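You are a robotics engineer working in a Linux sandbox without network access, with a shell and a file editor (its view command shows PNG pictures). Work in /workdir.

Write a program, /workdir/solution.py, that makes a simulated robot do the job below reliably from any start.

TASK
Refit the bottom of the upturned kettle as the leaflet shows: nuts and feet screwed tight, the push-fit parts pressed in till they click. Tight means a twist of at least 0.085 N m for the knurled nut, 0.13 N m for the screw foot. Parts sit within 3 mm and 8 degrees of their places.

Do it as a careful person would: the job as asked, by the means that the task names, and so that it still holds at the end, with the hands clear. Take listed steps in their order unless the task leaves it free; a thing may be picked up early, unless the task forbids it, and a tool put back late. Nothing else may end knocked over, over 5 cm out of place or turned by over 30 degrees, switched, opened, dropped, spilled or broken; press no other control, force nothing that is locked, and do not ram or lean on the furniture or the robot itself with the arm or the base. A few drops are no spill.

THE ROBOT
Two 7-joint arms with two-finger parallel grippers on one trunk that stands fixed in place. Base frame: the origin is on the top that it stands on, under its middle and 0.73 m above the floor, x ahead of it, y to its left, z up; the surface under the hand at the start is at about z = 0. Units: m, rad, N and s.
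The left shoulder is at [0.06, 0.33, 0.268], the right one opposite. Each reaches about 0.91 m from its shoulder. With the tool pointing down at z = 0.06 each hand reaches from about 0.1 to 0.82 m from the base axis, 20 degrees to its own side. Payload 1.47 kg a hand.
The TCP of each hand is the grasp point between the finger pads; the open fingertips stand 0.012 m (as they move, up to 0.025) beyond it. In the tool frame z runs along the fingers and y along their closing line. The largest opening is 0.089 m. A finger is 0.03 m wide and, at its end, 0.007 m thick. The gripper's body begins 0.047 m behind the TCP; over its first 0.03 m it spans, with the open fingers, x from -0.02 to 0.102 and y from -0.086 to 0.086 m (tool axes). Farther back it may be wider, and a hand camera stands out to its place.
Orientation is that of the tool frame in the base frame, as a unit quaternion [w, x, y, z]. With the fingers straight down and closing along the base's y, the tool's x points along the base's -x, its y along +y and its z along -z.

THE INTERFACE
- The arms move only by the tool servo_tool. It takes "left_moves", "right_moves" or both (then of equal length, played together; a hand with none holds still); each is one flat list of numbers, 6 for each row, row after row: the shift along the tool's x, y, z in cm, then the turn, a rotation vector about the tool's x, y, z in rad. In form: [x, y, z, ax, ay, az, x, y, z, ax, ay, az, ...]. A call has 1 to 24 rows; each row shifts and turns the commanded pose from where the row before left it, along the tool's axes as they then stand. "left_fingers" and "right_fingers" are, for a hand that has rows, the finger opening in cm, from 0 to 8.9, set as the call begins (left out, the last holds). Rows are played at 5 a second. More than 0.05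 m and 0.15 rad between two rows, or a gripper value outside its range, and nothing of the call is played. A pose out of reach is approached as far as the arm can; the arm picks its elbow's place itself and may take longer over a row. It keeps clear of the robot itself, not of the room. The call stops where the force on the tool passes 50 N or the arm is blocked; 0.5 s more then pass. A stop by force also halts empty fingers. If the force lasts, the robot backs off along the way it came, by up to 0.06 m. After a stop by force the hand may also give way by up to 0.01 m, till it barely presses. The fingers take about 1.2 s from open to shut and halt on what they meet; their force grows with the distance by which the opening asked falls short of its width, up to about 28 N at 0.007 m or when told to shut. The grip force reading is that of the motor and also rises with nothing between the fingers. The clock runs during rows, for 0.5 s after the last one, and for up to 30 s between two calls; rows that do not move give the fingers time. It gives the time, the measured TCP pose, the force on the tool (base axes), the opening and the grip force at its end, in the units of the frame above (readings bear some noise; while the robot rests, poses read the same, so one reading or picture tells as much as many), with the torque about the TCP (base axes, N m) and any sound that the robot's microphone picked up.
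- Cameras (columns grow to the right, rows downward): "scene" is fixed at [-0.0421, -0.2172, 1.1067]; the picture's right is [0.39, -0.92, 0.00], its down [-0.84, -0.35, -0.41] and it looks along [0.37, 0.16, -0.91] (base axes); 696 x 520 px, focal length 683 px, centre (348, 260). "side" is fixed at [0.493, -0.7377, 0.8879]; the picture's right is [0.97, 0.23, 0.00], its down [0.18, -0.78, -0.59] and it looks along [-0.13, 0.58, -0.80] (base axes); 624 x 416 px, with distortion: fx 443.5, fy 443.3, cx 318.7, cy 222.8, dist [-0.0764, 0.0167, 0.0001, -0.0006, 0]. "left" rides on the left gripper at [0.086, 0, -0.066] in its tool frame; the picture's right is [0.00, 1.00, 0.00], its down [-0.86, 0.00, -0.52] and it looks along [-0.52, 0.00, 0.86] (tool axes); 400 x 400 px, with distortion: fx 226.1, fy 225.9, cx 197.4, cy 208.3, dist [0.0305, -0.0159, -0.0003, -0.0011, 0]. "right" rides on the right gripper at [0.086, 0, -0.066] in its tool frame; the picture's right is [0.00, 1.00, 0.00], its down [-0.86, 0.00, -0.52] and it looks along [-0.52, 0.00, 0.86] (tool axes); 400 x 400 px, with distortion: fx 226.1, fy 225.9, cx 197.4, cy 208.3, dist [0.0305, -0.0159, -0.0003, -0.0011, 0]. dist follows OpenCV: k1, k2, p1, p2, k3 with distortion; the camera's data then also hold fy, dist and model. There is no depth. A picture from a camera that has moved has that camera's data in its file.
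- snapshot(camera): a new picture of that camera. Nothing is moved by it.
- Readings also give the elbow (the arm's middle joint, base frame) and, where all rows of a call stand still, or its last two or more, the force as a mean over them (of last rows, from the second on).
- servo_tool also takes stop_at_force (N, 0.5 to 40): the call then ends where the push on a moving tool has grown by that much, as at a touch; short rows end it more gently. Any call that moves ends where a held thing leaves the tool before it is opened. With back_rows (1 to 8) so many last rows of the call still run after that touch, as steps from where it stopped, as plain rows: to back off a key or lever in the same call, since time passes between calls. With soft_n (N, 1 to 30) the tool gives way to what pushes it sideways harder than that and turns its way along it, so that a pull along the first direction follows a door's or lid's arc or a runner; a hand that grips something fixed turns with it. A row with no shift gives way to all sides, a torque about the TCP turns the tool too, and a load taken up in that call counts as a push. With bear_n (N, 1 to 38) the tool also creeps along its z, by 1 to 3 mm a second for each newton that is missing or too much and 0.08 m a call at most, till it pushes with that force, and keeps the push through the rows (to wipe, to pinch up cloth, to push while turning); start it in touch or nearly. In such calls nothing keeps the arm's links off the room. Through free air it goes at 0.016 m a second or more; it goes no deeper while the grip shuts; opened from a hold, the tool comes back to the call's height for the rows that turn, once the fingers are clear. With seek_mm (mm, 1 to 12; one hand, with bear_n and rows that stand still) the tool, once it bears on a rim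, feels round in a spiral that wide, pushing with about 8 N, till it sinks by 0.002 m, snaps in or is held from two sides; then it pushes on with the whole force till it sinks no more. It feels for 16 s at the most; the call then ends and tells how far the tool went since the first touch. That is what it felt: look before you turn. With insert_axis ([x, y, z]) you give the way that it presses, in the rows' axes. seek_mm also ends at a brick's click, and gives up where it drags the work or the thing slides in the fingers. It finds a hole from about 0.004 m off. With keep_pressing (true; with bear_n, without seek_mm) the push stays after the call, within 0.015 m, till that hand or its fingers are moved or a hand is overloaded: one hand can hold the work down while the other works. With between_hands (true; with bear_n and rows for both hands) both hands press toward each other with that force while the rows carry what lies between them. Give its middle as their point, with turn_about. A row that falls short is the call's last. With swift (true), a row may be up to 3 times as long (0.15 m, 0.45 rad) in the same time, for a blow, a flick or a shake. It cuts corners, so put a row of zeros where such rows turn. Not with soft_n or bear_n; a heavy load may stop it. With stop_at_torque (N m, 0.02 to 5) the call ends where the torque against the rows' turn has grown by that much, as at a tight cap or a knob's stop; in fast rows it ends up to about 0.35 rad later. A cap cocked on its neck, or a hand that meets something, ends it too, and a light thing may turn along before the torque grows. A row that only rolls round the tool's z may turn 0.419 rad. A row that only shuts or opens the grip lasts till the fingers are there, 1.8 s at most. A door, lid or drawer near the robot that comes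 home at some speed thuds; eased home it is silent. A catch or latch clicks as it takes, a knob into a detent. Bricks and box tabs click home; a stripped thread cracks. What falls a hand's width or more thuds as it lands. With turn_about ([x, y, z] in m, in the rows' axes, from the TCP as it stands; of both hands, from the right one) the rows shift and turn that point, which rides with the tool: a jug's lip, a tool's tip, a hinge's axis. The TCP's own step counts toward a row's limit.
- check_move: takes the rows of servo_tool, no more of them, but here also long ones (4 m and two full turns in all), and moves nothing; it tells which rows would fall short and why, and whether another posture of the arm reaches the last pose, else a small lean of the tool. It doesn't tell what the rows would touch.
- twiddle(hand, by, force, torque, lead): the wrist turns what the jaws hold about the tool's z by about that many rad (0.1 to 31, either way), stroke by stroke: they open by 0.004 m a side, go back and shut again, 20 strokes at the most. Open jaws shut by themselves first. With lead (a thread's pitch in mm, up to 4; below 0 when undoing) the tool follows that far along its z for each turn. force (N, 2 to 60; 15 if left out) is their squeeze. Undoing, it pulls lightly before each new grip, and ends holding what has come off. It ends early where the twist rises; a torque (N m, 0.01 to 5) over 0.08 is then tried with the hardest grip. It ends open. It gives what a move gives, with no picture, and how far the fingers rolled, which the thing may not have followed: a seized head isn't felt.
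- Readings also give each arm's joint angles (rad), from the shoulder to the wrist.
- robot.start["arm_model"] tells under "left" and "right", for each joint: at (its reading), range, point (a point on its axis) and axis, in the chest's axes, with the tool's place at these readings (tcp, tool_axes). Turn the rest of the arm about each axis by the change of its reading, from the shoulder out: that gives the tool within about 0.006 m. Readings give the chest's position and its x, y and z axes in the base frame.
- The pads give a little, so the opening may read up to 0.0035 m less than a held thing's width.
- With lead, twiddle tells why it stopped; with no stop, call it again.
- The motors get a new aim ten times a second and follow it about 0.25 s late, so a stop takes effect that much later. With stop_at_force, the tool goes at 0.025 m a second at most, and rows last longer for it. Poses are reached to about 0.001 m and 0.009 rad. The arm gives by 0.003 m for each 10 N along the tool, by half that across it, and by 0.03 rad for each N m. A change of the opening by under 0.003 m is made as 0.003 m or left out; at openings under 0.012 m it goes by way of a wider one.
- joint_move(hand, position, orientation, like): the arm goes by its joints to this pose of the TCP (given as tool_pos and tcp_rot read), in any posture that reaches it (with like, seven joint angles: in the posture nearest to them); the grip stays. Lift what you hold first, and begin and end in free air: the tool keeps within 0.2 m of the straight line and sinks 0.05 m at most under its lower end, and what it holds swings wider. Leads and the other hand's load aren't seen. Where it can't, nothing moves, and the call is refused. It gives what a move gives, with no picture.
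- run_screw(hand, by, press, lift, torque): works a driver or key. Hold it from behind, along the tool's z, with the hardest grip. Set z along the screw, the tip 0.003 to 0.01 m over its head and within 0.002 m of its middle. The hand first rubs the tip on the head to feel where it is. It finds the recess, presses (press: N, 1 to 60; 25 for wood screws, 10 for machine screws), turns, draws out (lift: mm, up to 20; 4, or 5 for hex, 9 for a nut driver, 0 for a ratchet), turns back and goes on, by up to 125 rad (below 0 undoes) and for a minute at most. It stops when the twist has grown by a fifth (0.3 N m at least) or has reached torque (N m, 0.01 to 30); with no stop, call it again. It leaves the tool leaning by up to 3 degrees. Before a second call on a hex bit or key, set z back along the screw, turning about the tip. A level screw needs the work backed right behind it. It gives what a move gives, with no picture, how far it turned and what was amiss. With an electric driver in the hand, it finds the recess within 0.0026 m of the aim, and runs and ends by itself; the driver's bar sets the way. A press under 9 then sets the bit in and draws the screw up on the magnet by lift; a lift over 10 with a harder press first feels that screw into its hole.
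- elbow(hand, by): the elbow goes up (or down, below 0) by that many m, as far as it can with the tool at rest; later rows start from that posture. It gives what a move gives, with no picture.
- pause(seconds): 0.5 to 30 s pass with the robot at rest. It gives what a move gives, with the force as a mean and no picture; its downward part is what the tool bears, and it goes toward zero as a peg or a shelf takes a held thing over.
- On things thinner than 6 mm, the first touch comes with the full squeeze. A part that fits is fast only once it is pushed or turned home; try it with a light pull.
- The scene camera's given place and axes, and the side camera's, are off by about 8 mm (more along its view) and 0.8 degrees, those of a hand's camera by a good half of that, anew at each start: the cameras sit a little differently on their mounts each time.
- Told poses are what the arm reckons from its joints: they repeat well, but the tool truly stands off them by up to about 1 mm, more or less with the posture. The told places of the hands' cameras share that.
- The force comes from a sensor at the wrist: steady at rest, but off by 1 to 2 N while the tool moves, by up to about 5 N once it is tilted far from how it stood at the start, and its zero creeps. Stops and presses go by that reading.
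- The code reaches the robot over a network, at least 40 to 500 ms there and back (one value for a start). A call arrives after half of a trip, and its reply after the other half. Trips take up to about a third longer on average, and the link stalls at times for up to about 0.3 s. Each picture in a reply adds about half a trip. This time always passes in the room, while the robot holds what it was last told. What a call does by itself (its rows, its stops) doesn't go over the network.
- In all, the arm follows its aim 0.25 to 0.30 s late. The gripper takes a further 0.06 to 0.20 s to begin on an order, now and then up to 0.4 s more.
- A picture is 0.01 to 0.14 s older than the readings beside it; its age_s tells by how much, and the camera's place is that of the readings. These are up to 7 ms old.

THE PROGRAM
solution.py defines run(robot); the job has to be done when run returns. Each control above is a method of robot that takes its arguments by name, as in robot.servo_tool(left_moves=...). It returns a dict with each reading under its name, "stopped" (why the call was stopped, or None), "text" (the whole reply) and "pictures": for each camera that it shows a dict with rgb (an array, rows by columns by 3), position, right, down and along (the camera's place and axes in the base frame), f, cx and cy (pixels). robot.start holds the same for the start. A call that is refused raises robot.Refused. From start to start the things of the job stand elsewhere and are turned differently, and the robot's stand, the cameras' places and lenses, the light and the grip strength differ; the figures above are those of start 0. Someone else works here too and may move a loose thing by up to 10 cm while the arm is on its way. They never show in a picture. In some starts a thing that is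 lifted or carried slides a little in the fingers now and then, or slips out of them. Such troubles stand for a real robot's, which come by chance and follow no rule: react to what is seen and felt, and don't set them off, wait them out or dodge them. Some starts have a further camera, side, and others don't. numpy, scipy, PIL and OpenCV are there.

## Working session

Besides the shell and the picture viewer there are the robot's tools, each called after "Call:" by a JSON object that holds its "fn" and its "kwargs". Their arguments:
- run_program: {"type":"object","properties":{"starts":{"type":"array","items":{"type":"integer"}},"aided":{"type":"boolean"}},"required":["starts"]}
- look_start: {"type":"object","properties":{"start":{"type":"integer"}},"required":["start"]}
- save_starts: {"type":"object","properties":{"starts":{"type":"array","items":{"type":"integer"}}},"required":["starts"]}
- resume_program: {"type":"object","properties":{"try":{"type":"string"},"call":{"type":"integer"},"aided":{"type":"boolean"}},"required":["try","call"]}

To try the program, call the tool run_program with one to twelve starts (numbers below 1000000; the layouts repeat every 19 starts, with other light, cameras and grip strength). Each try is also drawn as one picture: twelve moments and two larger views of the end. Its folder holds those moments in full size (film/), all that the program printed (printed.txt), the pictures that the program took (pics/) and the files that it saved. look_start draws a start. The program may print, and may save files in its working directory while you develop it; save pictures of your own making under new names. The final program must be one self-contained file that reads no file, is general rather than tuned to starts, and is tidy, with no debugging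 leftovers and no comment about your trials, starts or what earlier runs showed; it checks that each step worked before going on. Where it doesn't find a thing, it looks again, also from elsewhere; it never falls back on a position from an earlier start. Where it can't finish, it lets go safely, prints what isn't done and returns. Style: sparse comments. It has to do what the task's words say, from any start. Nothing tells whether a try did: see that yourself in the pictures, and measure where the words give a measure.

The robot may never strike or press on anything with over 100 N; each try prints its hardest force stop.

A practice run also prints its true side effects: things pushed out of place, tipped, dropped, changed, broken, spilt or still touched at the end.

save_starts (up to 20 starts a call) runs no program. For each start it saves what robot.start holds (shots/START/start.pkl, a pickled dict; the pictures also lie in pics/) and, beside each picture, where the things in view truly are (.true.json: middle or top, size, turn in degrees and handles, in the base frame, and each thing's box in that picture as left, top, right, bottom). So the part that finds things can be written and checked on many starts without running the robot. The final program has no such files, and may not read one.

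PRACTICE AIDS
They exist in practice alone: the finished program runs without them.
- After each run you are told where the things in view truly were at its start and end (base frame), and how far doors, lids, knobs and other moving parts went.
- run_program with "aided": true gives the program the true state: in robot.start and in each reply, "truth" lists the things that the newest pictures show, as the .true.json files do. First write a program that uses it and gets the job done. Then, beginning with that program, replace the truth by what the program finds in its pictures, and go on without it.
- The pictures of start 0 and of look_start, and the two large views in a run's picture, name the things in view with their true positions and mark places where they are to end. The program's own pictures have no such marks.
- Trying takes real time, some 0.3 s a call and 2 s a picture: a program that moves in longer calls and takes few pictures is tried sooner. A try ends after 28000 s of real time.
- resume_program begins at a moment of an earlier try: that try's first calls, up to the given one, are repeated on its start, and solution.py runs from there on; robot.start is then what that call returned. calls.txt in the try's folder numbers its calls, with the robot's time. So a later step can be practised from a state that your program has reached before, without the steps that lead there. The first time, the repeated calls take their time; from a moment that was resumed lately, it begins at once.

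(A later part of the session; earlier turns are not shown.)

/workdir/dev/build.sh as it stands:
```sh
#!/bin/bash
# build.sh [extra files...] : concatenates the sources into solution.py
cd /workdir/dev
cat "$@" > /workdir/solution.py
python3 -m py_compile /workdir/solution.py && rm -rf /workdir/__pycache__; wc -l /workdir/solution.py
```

```bash
cd /workdir; ls dev dev/src; wc -l dev/src/*.py; cat dev/b.sh; cat dev/src/a_geo.py dev/src/b_arm.py
```

```text
dev:
b.sh
build.sh
c0.pkl
cal0.pkl
carve.py
fake.py
fit0.py
geo.py
k0.pkl
k1.pkl
ket.pkl
lab.py
leaf.pkl
lib0.py
mont.py
ov.py
pfit.py
pr.sh
src
t1.py
t10.py
t11.py
t12.py
t2.py
t3.py
t4.py
t5.py
t6.py
t7.py
t8.py
t9.py
vis.py
x1.py
x10.py
x11.py
x12.py
x13.py
x2.py
x3.py
x4.py
x5.py
x6.py
x7.py
x8.py
x9.py
x_common.py
x_keep.py
x_phys.py

dev/src:
a_geo.py
b_arm.py
c_move.py
d_parts.py
e_see.py
f_find.py
g_spot.py
h_scene.py
i_grasp.py
j_job.py
   130 dev/src/a_geo.py
   123 dev/src/b_arm.py
   205 dev/src/c_move.py
   109 dev/src/d_parts.py
   251 dev/src/e_see.py
   132 dev/src/f_find.py
   217 dev/src/g_spot.py
   273 dev/src/h_scene.py
   179 dev/src/i_grasp.py
   398 dev/src/j_job.py
  2017 total
#!/bin/bash
cd /workdir/dev; ./build.sh src/*.py x_keep.py "$@"
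"""Refits the bottom of the upturned kettle in the order of the leaflet.

Poses are 4x4 matrices in metres; shapes are written in millimetres.
"""
import copy
import itertools

import cv2
import numpy as np
from scipy import ndimage, optimize
from scipy.sparse import csgraph
from scipy.spatial.transform import Rotation

MM = 0.001
DEG = np.pi / 180
UP = np.array([0.0, 0.0, 1.0])


class Trouble(Exception):
    """Something went wrong that another try may mend."""


class Lost(Trouble):
    """Another try would not help."""


# ---------------------------------------------------------------- geometry

def frame(place=(0, 0, 0), turn=(0, 0, 0)):
    T = np.eye(4)
    T[:3, :3] = cv2.Rodrigues(np.array(turn, float))[0]
    T[:3, 3] = place
    return T


def at(x=0.0, y=0.0, z=0.0, yaw=0.0):
    return frame((x, y, z), (0, 0, yaw))


def spin(x=0.0, y=0.0, z=0.0):
    return frame(turn=(x, y, z))


def inv(T):
    out = np.eye(4)
    out[:3, :3] = T[:3, :3].T
    out[:3, 3] = -T[:3, :3].T @ T[:3, 3]
    return out


def carry(T, points):
    return np.asarray(points) @ np.swapaxes(T[..., :3, :3], -1, -2) + (T[..., None, :3, 3] if T.ndim > 2 else T[:3, 3])


def moved(T, by):
    out = T.copy()
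    out[..., :3, 3] += by
    return out


def turn_of(T):
    return Rotation.from_matrix(T[:3, :3]).as_rotvec()


def heading(T, axis=0):
    return np.arctan2(T[1, axis], T[0, axis])


def wrap(angle, period=2 * np.pi):
    return (angle + period / 2) % period - period / 2


def size(v):
    return np.linalg.norm(v, axis=-1)


def apart(A, B):
    return size(A[:3, 3] - B[:3, 3])


DOWN = spin(y=np.pi)


def disc(d, z0, z1, x=0, y=0, cut=0):
    return x, y, d / 2, d / 2, d / 2, z0, z1, cut


def slab(a, b, z0, z1, x=0, y=0, r=0.3, cut=0):
    return x, y, a / 2, b / 2, r, z0, z1, cut


def shape(*prisms):
    """A body made of upright prisms with rounded corners; a cut takes away from those before it."""
    out = np.array(prisms, float)
    out[:, :7] *= MM
    return out


def depth(body, points):
    """Signed distance of points from a shape."""
    px, py, pz = points[..., 0], points[..., 1], points[..., 2]
    out = np.full(px.shape, 9.0)
    for x, y, hx, hy, r, z0, z1, cut in body:
        if hx == hy == r:
            side = np.hypot(px - x, py - y) - r
        else:
            a, b = np.abs(px - x) - hx + r, np.abs(py - y) - hy + r
            side = np.hypot(np.maximum(a, 0), np.maximum(b, 0)) + np.minimum(np.maximum(a, b), 0) - r
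        end = np.maximum(z0 - pz, pz - z1)
        d = np.hypot(np.maximum(side, 0), np.maximum(end, 0)) + np.minimum(np.maximum(side, end), 0)
        out = np.maximum(out, -d) if cut else np.minimum(out, d)
    return out


def bounds(body):
    return (np.r_[(body[:, :2] - body[:, 2:4]).min(0), body[:, 5].min()],
            np.r_[(body[:, :2] + body[:, 2:4]).max(0), body[:, 6].max()])


def clearance(solids, centres, radii, far=0.06):
    """Least gap between balls (poses x balls x 3) and solids [(pose, shape)], for each pose."""
    out = np.full(centres.shape[:2], far)
    radii = np.broadcast_to(radii, out.shape)
    for pose, body in solids:
        local = carry(inv(pose), centres)
        low, high = bounds(body)
        near = np.maximum(low - local, local - high).max(-1) - radii < far
        if near.any():
            out[near] = np.minimum(out[near], depth(body[body[:, 7] == 0], local[near]) - radii[near])
    return out.min(1)


# ---------------------------------------------------------------- the robot's body

CAMERA = np.array([0.086, 0.0, -0.066])
PAD = 15.5 * MM

# Balls round the links with the arm straight up: link, ahead, outward, up, radius.
LINKS = np.array([
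    (0, 0, 0, 20, 64), (0, 0, 0, 95, 56), (0, 0, 0, 165, 56), (1, 0, 0, 225, 56), (1, 0, 0, 272, 58),
    (2, 0, -80, 275, 58), (2, 0, -80, 365, 58), (2, 0, -20, 385, 55), (2, 0, 0, 450, 50),
    (3, 10, -10, 505, 52), (3, 52, -30, 561, 56),
    (4, 52, 55, 561, 54), (4, 5, 55, 605, 54), (4, -30, 55, 635, 54),
    (4, -25, 0, 650, 50), (4, -25, 0, 705, 48), (4, -25, 0, 755, 48),
    (5, -25, 45, 805, 40), (5, -25, 72, 855, 40), (5, -25, 72, 905, 46),
    (6, -25, 0, 903, 50), (6, -65, 0, 903, 50), (6, -101, 0, 880, 50), (6, -101, 0, 935, 48), (6, -101, 0, 985, 44)])


def fingertip(opening):
    """How far the fingertips stand beyond the TCP."""
    swing = 0.035465 - (0.0889 - opening) / 2
    return np.sqrt(0.055 ** 2 - swing ** 2) - 0.03004


def finger_balls(opening, fine=True):
    tip, gap = fingertip(opening) / MM, opening / 2 / MM
    if fine:
        rows = [(x, gap + y, tip - z, 1) for x in np.linspace(-14.5, 14.5, 7)
                for y, z in ((1, 1), (6, 1), (1, 6), (6, 6), (1, 12), (13, 12), (1, 19), (13, 19), (13, 27), (13, 36))]
    else:
        rows = [(x, gap + y, tip - z, r) for x in (-9, 9) for y, z, r in ((4, 6, 9), (7, 20, 11), (7, 36, 11))]
    return np.array([(x, s * y, z, r) for s in (-1, 1) for x, y, z, r in rows]) * MM


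def palm_balls(opening):
    gap = opening / 2 / MM
    rows = [(0, s * y, z, r) for s in (-1, 1) for y, z, r in ((gap + 12, -28, 19), (gap * 0.7 + 33, -46, 22), (gap * 0.8 + 30, -66, 22))]
    rows += [(x, y, z, 17) for x in (-17, 17) for y in (-34, 0, 34) for z in (-63, -95, -130)]
    rows += [(93, 0, -80, 20), (70, 0, -99, 12), (48, 0, -114, 12), (0, 0, -150, 45)]
    rows += [(-46, y, z, 15) for y in (-10, 10) for z in (-93, -108)]
    return np.array(rows) * MM


class Arm:
    def __init__(self, name, start):
        model = start["arm_model"][name]
        self.name = name
        self.side = 1 if name == "left" else -1
        chest = np.array(start["chest position"])
        self.zero = np.array(model["at"])
        self.low, self.high = np.array(model["range"]).T
        self.pivots = np.array(model["point"]) + chest
        self.axes = np.array(model["axis"]) / size(np.array(model["axis"]))[:, None]
        self.rest = at(*(np.array(model["tcp"]) + chest))
        self.rest[:3, :3] = Rotation.from_matrix(np.array(model["tool_axes"]).T).as_matrix()
        self.skews = np.array([np.cross(np.eye(3), axis) for axis in self.axes])
        self.base = self.pivots[0] * (1, 1, 0)
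        upright = self.chain(np.zeros((1, 7)))[0]
        self.balls = np.array([carry(inv(upright[link]), self.base + np.array([x, self.side * y, z]) * MM)
                               for link, x, y, z, _ in LINKS])
        self.radii = LINKS[:, 4] * MM
        self.lens = np.eye(4)
        self.load = np.zeros((0, 4))
        self.q = self.pose = self.opening = self.force = self.torque = self.parking = self.held = None

    def hold(self, thing):
        """Notes what is between the fingers, with its pose in the tool's frame."""
        self.held, rims = thing, [np.zeros((0, 3))]
        for prism in thing.kind.body[thing.kind.body[:, 7] == 0] if thing else []:
            rim = outline(prism, 0.02)[0][::1 if prism[2] > 0.02 else 3]
            rims += [carry(thing.pose, np.c_[rim, np.full(len(rim), z)]) for z in prism[5:7]]
        self.load = np.insert(np.vstack(rims), 3, 3 * MM, axis=1)

    def chain(self, Q):
        angle = (Q - self.zero)[..., None, None]
        steps = np.tile(np.eye(4), (len(Q), 7, 1, 1))
        R = np.eye(3) + np.sin(angle) * self.skews + (1 - np.cos(angle)) * (self.skews @ self.skews)
        steps[..., :3, :3] = R
        steps[..., :3, 3] = self.pivots - (R @ self.pivots[..., None])[..., 0]
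        out = np.tile(np.eye(4), (len(Q), 8, 1, 1))
        for i in range(7):
            out[:, i + 1] = out[:, i] @ steps[:, i]
        return out

    def tool(self, Q):
        return self.chain(Q)[:, 7] @ self.rest

    def link_centres(self, chain):
        T = chain[:, LINKS[:, 0]]
        return (T[..., :3, :3] @ self.balls[..., None])[..., 0] + T[..., :3, 3]

    def solve(self, goals, seeds, rounds=14):
        """Joint angles for tool poses, keeping each seed's upper-arm twist; also which of them are good."""
        Q = np.array(seeds, float)
        free = [0, 1, 3, 4, 5]
        for _ in range(rounds):
            chain = self.chain(Q)
            T = chain[:, 7] @ self.rest
            z = T[:, :3, 2]
            error = np.c_[goals[:, :3, 3] - T[:, :3, 3], 0.3 * (goals[:, :3, 2] - z)]
            joints = chain[:, free]
            axes = (joints[..., :3, :3] @ self.axes[free, :, None])[..., 0]
            pivots = (joints[..., :3, :3] @ self.pivots[free, :, None])[..., 0] + joints[..., :3, 3]
            J = np.concatenate([np.cross(axes, T[:, None, :3, 3] - pivots), 0.3 * np.cross(axes, z[:, None])], -1)
            step = np.linalg.solve(J @ J.transpose(0, 2, 1) + 2e-5 * np.eye(5), J @ error[..., None])[..., 0]
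            Q[:, free] += step * np.minimum(1, 0.6 / (np.abs(step).max(1, keepdims=True) + 1e-9))
            Q[:, [0, 4]] = wrap(Q[:, [0, 4]])
            Q[:, :6] = np.clip(Q[:, :6], self.low[:6], self.high[:6])
        T = self.tool(Q)
        roll = np.arctan2((goals[:, :3, 0] * T[:, :3, 1]).sum(1), (goals[:, :3, 0] * T[:, :3, 0]).sum(1))
        Q[:, 6] = wrap(Q[:, 6] - self.side * roll)
        exact = (size(goals[:, :3, 3] - T[:, :3, 3]) < 0.5 * MM) & (size(goals[:, :3, 2] - T[:, :3, 2]) < 0.003)
        return Q, exact & (self.slack(Q) > 0.04)

    def slack(self, Q):
        return np.minimum(Q - self.low, self.high - Q).min(-1)

    def seeds(self, goal):
        reach = goal[:3, 3] - 0.2 * goal[:3, 2] - self.base
        bearing = -self.side * np.arctan2(reach[1], reach[0])
        wrists = [(0, 1.0)] if goal[2, 2] < -0.95 else [(0, 1.0), (0, -0.7), (1.3, 0.9), (-1.3, 0.9)]
        return [(bearing - twist, -0.2, twist, 2.2, roll, bend, 0)
                for twist in (0, 0.35, 0.7, 1.1, -0.4, -0.9) for roll, bend in wrists]
```

```bash
cd /workdir; cat dev/src/c_move.py dev/src/d_parts.py
```

```text
# ---------------------------------------------------------------- moving

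TABLE = (at(), shape(slab(4000, 4000, -100, 0)))
CAMERA_STAND = [
    (at(), shape(disc(104, 0, 48), disc(70, 0, 80), slab(170, 60, 72, 108, x=-2))),
    (frame((-0.005, 0, 0.09), (0, -17 * DEG, 0)), shape(slab(60, 50, 0, 900)))]
TRAVEL_GAP = 14 * MM


class Body:
    """The two arms, and what they have to keep clear of."""

    def __init__(self, robot):
        self.robot = robot
        self.arms = [Arm(name, robot.start) for name in ("left", "right")]
        self.room = list(CAMERA_STAND)
        self.random = np.random.default_rng(1)
        self.clicks = 0
        self.read(robot.start)

    def read(self, reply):
        self.reply = reply
        self.clicks += "snap" in str(reply.get("heard"))
        for arm in self.arms:
            w, x, y, z = reply[arm.name + "_tcp_rot"]
            arm.pose = at(*reply[arm.name + "_tool_pos"])
            arm.pose[:3, :3] = Rotation.from_quat([x, y, z, w]).as_matrix()
            arm.q = np.array(reply[arm.name + "_joint angles"])
            arm.opening = float(np.clip(reply[arm.name + "_gripper_width"], 0, 0.0889))
            arm.force = np.array(reply[arm.name + "_ft_force"])
            arm.torque = np.array(reply[arm.name + "_torque"])

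    def call(self, control, **arguments):
        self.read(getattr(self.robot, control)(**arguments))
        called(self, control, arguments)  # DEV
        return self.reply

    def other(self, arm):
        return self.arms[arm is self.arms[0]]

    def solids(self):
        return self.room

    def hand_gap(self, arm, poses, opening):
        balls = np.vstack([finger_balls(opening, fine=False), palm_balls(opening), arm.load])
        return clearance(self.solids() + [TABLE], carry(poses, balls[:, :3]), balls[:, 3])

    def gaps(self, arm, Q, opening=None, now=False):
        """Clearance of the links and of the hand with its load; the other arm is as now, or parked."""
        opening = arm.opening if opening is None else opening
        chain = arm.chain(Q)
        links = arm.link_centres(chain)
        balls = np.vstack([finger_balls(opening, fine=False), palm_balls(opening), arm.load[::4]])
        tools = chain[:, 7] @ arm.rest
        hand = carry(tools, balls[:, :3])
        link_gap = clearance(self.solids() + [TABLE], links[:, 5:], arm.radii[5:])

        other = self.other(arm)
        chain = other.chain(np.array([other.q if now or other.parking is None else other.parking]))
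        theirs = np.vstack([other.link_centres(chain)[0], carry(chain[0, 7] @ other.rest, [(0, 0, -0.09), (0, 0, -0.03)])])
        their_radii = np.r_[other.radii, 0.115, 0.09]
        mine = np.concatenate([links, hand], 1)
        radii = np.r_[arm.radii, balls[:, 3]]
        across = size(mine[:, 5:, None] - theirs) - radii[5:, None] - their_radii
        own = size(mine[:, 18:, None] - mine[:, None, :8]) - radii[18:, None] - radii[:8]
        wrist = size(hand[:, :, None] - links[:, None, 14:20]) - balls[:, 3, None] - arm.radii[14:20]
        link_gap = np.minimum(link_gap, np.minimum(across.min((1, 2)) - 0.005, own.min((1, 2)) + 0.005))
        return np.minimum(link_gap, wrist.min((1, 2)) + 0.02), self.hand_gap(arm, tools, opening)

    def postures(self, arm, goals, opening=None, follow=None):
        """For each tool pose the best posture and its cost; follow holds poses to go on to from there."""
        seeds = [arm.seeds(T) for T in goals]
        owner = np.repeat(np.arange(len(goals)), [len(s) for s in seeds])
        Q, good = arm.solve(np.array(goals)[owner], np.vstack(seeds))
        Q, owner = Q[good], owner[good]
        best, costs = np.zeros((len(goals), 7)), np.full(len(goals), np.inf)
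        if not len(Q):
            return best, costs
        cost = self.strain(arm, Q, opening)
        for poses in follow or []:
            onward, good = arm.solve(np.array(poses)[owner], Q, 5)
            good &= np.abs(onward - Q).max(1) < 0.7
            cost = np.where(good, np.maximum(cost, self.strain(arm, onward, opening)), np.inf)
        cost = cost + 0.12 * size((Q - arm.q) * (1, 1, 1, 1, 1, 1, 0.5))
        for i in np.argsort(-cost):
            best[owner[i]], costs[owner[i]] = Q[i], cost[i]
        return best, costs

    def strain(self, arm, Q, opening):
        gap = self.gaps(arm, Q, opening)[0]
        cost = (0.15 * Q[:, 2] ** 2 + 0.12 * Q[:, 4] ** 2 + 60 * np.maximum(0.05 - gap, 0)
                + 8 * np.maximum(0.35 - arm.slack(Q), 0) + 3 * np.maximum(0.8 - Q[:, 3], 0)
                + 4 * np.maximum(0.35 - np.abs(Q[:, 5]), 0) + 1.5 * np.maximum(-0.7 - Q[:, 0] - Q[:, 2], 0))
        return np.where(gap > 0.016, cost, np.inf)

    def route(self, arm, goal):
        """Postures to pass on the way to a goal posture: the shortest way through a small road map."""
        ends = np.array([arm.q, goal])
        poses, seeds = [], []
        for q, T in zip(ends, arm.tool(ends)):
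            aside = self.random.normal(0, 0.02, (4, 3))
            for step in [UP * rise for rise in (0.04, 0.1, 0.18, 0.27)] + [*(aside + UP * 0.06), -0.04 * T[:3, 2], -0.1 * T[:3, 2]]:
                poses.append(moved(T, step))
                seeds.append(q)
        for share in np.linspace(0, 1, 36):
            q = arm.q + (goal - arm.q) * share + self.random.normal(0, 0.25, 7)
            inward = self.random.uniform(-0.2, 1.3) if self.random.random() < 0.5 else q[0] + q[2]
            bearing, reach = -arm.side * inward, self.random.uniform(0.26, 0.5)
            place = arm.base + (reach * np.cos(bearing), reach * np.sin(bearing), self.random.uniform(0.28, 0.42))
            poses.append(at(*place) @ DOWN)
            seeds.append((inward - q[2], -0.3, q[2], 2.2, 0, 1.2, 0))
        Q, good = arm.solve(np.array(poses), seeds)
        Q[-36:, 6] = np.linspace(arm.q[6], goal[6], 36)
        Q = Q[good]
        nodes = np.vstack([ends, Q[np.minimum(*self.gaps(arm, Q, now=True)) > TRAVEL_GAP]])
        length = np.abs(nodes[:, None] - nodes).max(-1) + 0.3 * size(nodes[:, None] - nodes) + 0.7
        checked = set()
        while True:
            total, before = csgraph.dijkstra(length, indices=0, return_predecessors=True)
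            if not np.isfinite(total[1]):
                return nodes[:0]
            way = [1]
            while way[0]:
                way.insert(0, before[way[0]])
            for leg in zip(way, way[1:]):
                if leg not in checked and not self.passable(arm, *nodes[list(leg)]):
                    length[leg] = np.inf
                    break
                checked.add(leg)
            else:
                return nodes[way[1:]]

    def passable(self, arm, q0, q1):
        share = np.linspace(0, 1, int(np.abs((q1 - q0) * (1, 1, 1, 1, 0.6, 0.6, 0.3)).max() / 0.035) + 4)[:, None]
        Q = q0 + (q1 - q0) * share
        path = arm.tool(Q)[:, :3, 3]
        lower = min(path[[0, -1], 2])
        if size(path - path[0] - (path[-1] - path[0]) * share).max() > 0.15 or path[:, 2].min() < lower - np.clip(lower - 0.15, 0.006, 0.035):
            return False
        gap = np.minimum(*self.gaps(arm, Q, now=True))
        from_ends = np.minimum(gap[0] + 0.15 * size(path - path[0]), gap[-1] + 0.15 * size(path - path[-1]))
        return bool((gap > np.minimum(TRAVEL_GAP + 0.006, from_ends - 0.003)).all())

    def travel(self, arm, goal, posture=None):
        if posture is None:
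            (posture,), (cost,) = self.postures(arm, [goal])
            if not np.isfinite(cost):
                raise Trouble("out of reach of the %s arm" % arm.name)
        for _ in range(6):
            way = self.route(arm, posture)
            for q, T in zip(way, [*arm.tool(way)[:-1], goal]):
                if not self.swing(arm, q, T) or np.abs(arm.q - q).max() > 0.2:
                    break
            if apart(arm.pose, goal) < 0.005 and size(turn_of(inv(arm.pose) @ goal)) < 0.05:
                return
        raise Trouble("no free way for the %s arm" % arm.name)

    def swing(self, arm, q, pose, halvings=2):
        x, y, z, w = Rotation.from_matrix(pose[:3, :3]).as_quat().tolist()
        try:
            reply = self.call("joint_move", hand=arm.name, position=pose[:3, 3].tolist(), orientation=[w, x, y, z], like=q.tolist())
        except self.robot.Refused:
            middle = (arm.q + q) / 2
            return halvings and self.swing(arm, middle, arm.tool(middle[None])[0], halvings - 1) and self.swing(arm, q, pose, halvings - 1)
        if reply["stopped"]:
            raise Trouble(reply["stopped"])
        return True

    def slide(self, arm, goal, opening=None, step=0.02, turn=0.12, rest=0, **options):
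        """A straight move of the tool from where it is."""
        change = inv(arm.pose) @ goal
        twist = turn_of(change)
        count = int(np.clip(np.ceil(max(size(change[:3, 3]) / step, size(twist) / turn)), 1, 24 - rest))
        rows = [np.r_[100 * change[:3, 3] / count @ spin(*twist * i / count)[:3, :3], twist / count] for i in range(count)]
        return self.play(arm, rows + [np.zeros(6)] * rest, opening, **options)

    def play(self, arm, rows, opening=None, **options):
        options[arm.name + "_moves"] = np.ravel(rows).astype(float).tolist()
        if opening is not None:
            options[arm.name + "_fingers"] = float(np.clip(100 * opening, 0, 8.9))
        return self.call("servo_tool", **options)

    def nudge(self, arm, by):
        return self.play(arm, np.r_[100 * by @ arm.pose[:3, :3], 0, 0, 0])

    def fingers(self, arm, opening):
        return self.play(arm, np.zeros(6), opening)

    def settle(self, arm, goal):
        for _ in range(3):
            if apart(arm.pose, goal) < 0.45 * MM and size(turn_of(inv(arm.pose) @ goal)) < 0.012:
                break
            self.slide(arm, goal, rest=1)

    def plan_parking(self):
        Q = np.array([(inward, -0.45, 0, 1.35, 0, 2.2, 0) for inward in (0, 0.15, 0.3, 0.5)])
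        for arm in self.arms:
            arm.parking = Q[np.argmax(np.minimum(np.minimum(*self.gaps(arm, Q)), 0.04))]

    def park(self, arm):
        if np.abs(arm.q - arm.parking)[:6].max() > 0.2:
            q = np.r_[arm.parking[:6], np.clip(arm.q[6], -1.5, 1.5)]
            self.travel(arm, arm.tool(q[None])[0], q)


# ---------------------------------------------------------------- the things of the job

def ring_of_posts(d, z0, z1, cut=0):
    return [disc(d, z0, z1, 61 * np.cos(a), 61 * np.sin(a), cut) for a in np.radians([60, 180, 300])]


KETTLE_TOP = 0.1547
LEAFLET_LEAN = spin(y=29 * DEG)
LEAFLET = shape(slab(0.6, 430, 0, 305))

# The kettle's frame lies in the middle of its plate, x towards the handle.
KETTLE = shape(
    disc(143.5, -12, -1.7), disc(132, -1.7, 0),
    slab(15.4, 11.6, 0, 5, -30, 15, 3), slab(11, 7, 0, 5.1, -30, 15, 1, cut=1),
    slab(15.4, 11.6, 0, 5, -30, -15, 3), slab(11, 7, 0, 5.1, -30, -15, 1, cut=1),
    slab(21.2, 15.6, 0, 6, 56, 0, 3), slab(17.5, 11.2, 0, 6.1, 56, 0, 1, cut=1),
    disc(13.5, 0, 6, 31, 21), disc(9.2, 0, 6.1, 31, 21, cut=1), disc(21.8, 0, 2.8), disc(18.5, 0, 2.9, cut=1),
    disc(5.2, 0, 12.7, 31, -21), disc(4, 0, 23.5, 0, 35), disc(4, 0, 23.5, 0, -35),
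    *ring_of_posts(10, 0, 31.5), *ring_of_posts(4.8, 31.5, 43.2))
KETTLE_BULK = shape(disc(144, -155, -12), slab(48, 24, -140, 0, x=88),
                    slab(208, 172, -155, -143, x=17), slab(45, 70, -155, -75, x=95))
KETTLE_HULL = np.vstack([KETTLE_BULK, shape(disc(147, -12, 45), slab(36, 24, 0, 30, x=84))])
UPRIGHT, FLIPPED, ON_FACE, ON_BACK, ON_END = np.eye(4), spin(x=np.pi), spin(x=np.pi / 2), spin(x=-np.pi / 2), spin(y=np.pi / 2)
ROUND = np.arange(24) * 15 * DEG


class Kind:
    """A sort of part.

    rests: the ways it can lie, each with the turn (degrees) that repeats its look; trim: prisms of another paint;
    pinches: prisms to hold it by, each with the axes that the fingers may close along (r: any radius).
    """

    def __init__(self, name, paint, prisms, rests, pinches, trim=None):
        self.name, self.paint, self.body = name, paint, shape(*prisms)
        self.paints = [(trim or {}).get(i, paint) for i in range(len(prisms))]
        self.pinches = [(shape(prism), axes) for prism, axes in pinches]
        low, high = bounds(self.body)
        self.middle, self.extent = (low + high) / 2, high - low
        self.rests = [(self.resting(turn), period * DEG) for turn, period in rests]
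        self.period = self.rests[0][1]

    def resting(self, turn):
        return at(z=np.abs(turn[2, :3]) @ self.extent / 2) @ turn @ at(*-self.middle)


def tube(name, paint, outer, inner, height):
    return Kind(name, paint, [disc(outer, 0, height), disc(inner, -1, height + 1, cut=1)],
                [(UPRIGHT, 0), (ON_FACE, 180)], [(disc(outer, 0, height), "r")])


def link(paint):
    return Kind(paint + " link", paint, [slab(10, 6, 0, 8, r=1), slab(14, 12, 8, 23, r=1)],
                [(UPRIGHT, 180), (ON_FACE, 360), (ON_END, 360), (FLIPPED, 180)], [(slab(14, 12, 8, 23), "xy")], {0: "brass"})


ANY_WAY = [(UPRIGHT, 0), (ON_FACE, 360), (FLIPPED, 0)]
SPACER = tube("ceramic spacer", "white", 12, 4.6, 14)
PIPE = tube("steam pipe", "green", 12, 7, 26)
NUT = tube("knurled nut", "brass", 14, 4.7, 10.6)
SEAL = tube("coupler seal", "rubber", 31, 22, 10.7)
BLUE_LINK, RED_LINK = link("blue"), link("red")
CUT_OUT = Kind("thermal cut-out", "brown", [disc(17, 0, 3), disc(17.6, 3, 13)], ANY_WAY, [(disc(17.6, 3, 13), "r")], {0: "brass"})
PILOT = Kind("pilot light", "amber", [disc(8, 0, 8), disc(12, 8, 22.5)], ANY_WAY[:2], [(disc(12, 8, 22), "r")], {0: "brass"})
CONTROL = Kind("kettle control", "dark", [slab(28, 86, 0, 3.7, r=7.3), disc(21.8, 3.7, 29), disc(16.4, 29, 29.1),
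                                          disc(4.6, -1, 4, 0, 35, cut=1), disc(4.6, -1, 4, 0, -35, cut=1)],
               [(UPRIGHT, 180), (ON_END, 360), (FLIPPED, 180)], [(disc(21.8, 8, 29), "r")], {2: "brass"})
SWITCH_ARM = Kind("switch arm", "white", [slab(51, 10, 10, 19, -10.5), slab(21, 10, 0, 19, 25.5), slab(16, 9, 0, 10, -8), slab(6, 6, 19, 25, 26)],
                  [(UPRIGHT, 360), (ON_FACE, 360), (ON_BACK, 360), (FLIPPED, 360)], [(slab(16, 10, 0, 19, -8), "yz"), (slab(72, 10, 10, 19), "x")])
COVER = Kind("bottom cover", None, [disc(146.6, 0, 35), slab(40, 20, 35, 35.1, -12, 38), disc(35.6, 35, 44), disc(24, 20, 45, cut=1),
                                    disc(10, 30, 36, 33, -28, cut=1), *ring_of_posts(5.6, 30, 36, cut=1)],
             [(UPRIGHT, 360)], [(disc(35.6, 35, 44), "r")])
FOOT = Kind("screw foot", "beige", [disc(18.6, 0, 12), disc(16.8, 12, 14.6), disc(5.4, -1, 9, cut=1)], ANY_WAY, [(disc(18.6, 0, 12), "r")])
PADDLE = Kind("switch paddle", "red", [disc(20, 0, 8), slab(19.6, 19.6, 8, 11.7, r=1.5), slab(7, 7, -1, 7, cut=1)],
              [(UPRIGHT, 90), (ON_FACE, 360), (FLIPPED, 90)], [(slab(20, 20, 0, 11.7), "xy")])
VENT = Kind("vent cap", "white", [disc(9, 0, 5), disc(16, 5, 13.5)], ANY_WAY, [(disc(16, 5, 13.5), "r")])
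HOLDER = Kind("holder", "wood", [slab(160, 40, 0, 9.5, r=1), *[slab(17, 14, 9.5, 16, x, 0, 3) for x in (-55, 0, 55)]], [(UPRIGHT, 180)], [])
KINDS = [SPACER, CUT_OUT, BLUE_LINK, RED_LINK, PIPE, PILOT, CONTROL, NUT, SEAL, SWITCH_ARM, FOOT, PADDLE, VENT, HOLDER]


class Step:
    """Where a part goes on the kettle, and how (all in mm).

    tip: where the fingertips hold it, over its underside; meets: how far over its seat it meets what guides it;
    sinks: how far over its seat it stops by itself; finish: what has to be done from there.
    """

    def __init__(self, kind, seat, tip, meets, sinks, finish, pitch=0, twist=0):
        self.kind, self.seat, self.finish = kind, at(*np.multiply(seat, MM)), finish
        self.tip, self.meets, self.sinks, self.pitch, self.twist = tip * MM, meets * MM, sinks * MM, pitch * MM, twist


STEPS = [
    *[Step(SPACER, (0, y, 0), 7.5, 23.5, 0, "lay") for y in (35, -35)],
    Step(CUT_OUT, (0, 0, 0), 5, 2.8, 0, "lay"),
    Step(BLUE_LINK, (-30, 15, 0), 11, 5, 1.3, "click"),
    Step(RED_LINK, (-30, -15, 0), 11, 5, 1.3, "click"),
    Step(PIPE, (31, -21, 0), 15, 12.7, 0, "work_on"),
    Step(PILOT, (31, 21, 0), 12, 6, 1.3, "click"),
    Step(CONTROL, (0, 0, 14), 16, 9.5, 0, "lay"),
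    *[Step(NUT, (0, y, 17.7), 3, 6, 4, "screw", pitch=0.7, twist=0.14) for y in (35, -35)],
    Step(SEAL, (0, 0, 17.7), 4, 25.3, 25.3, "slip_over"),
    Step(SWITCH_ARM, (64, 0, 0), 9, 6, 1.3, "click"),
    Step(COVER, (0, 0, 0), 37, 14, 0, "lay"),
    *[Step(FOOT, (x, y, 35), 3, 8.2, 4.6, "screw", pitch=0.8, twist=0.21) for x, y in ((-61, 0), (30.5, 52.8), (30.5, -52.8))],
    Step(PADDLE, (90, 0, 18.3), 3, 6.7, 1.3, "click"),
    Step(VENT, (33, -28, 31.1), 7, 3.9, 1.3, "click")]
```

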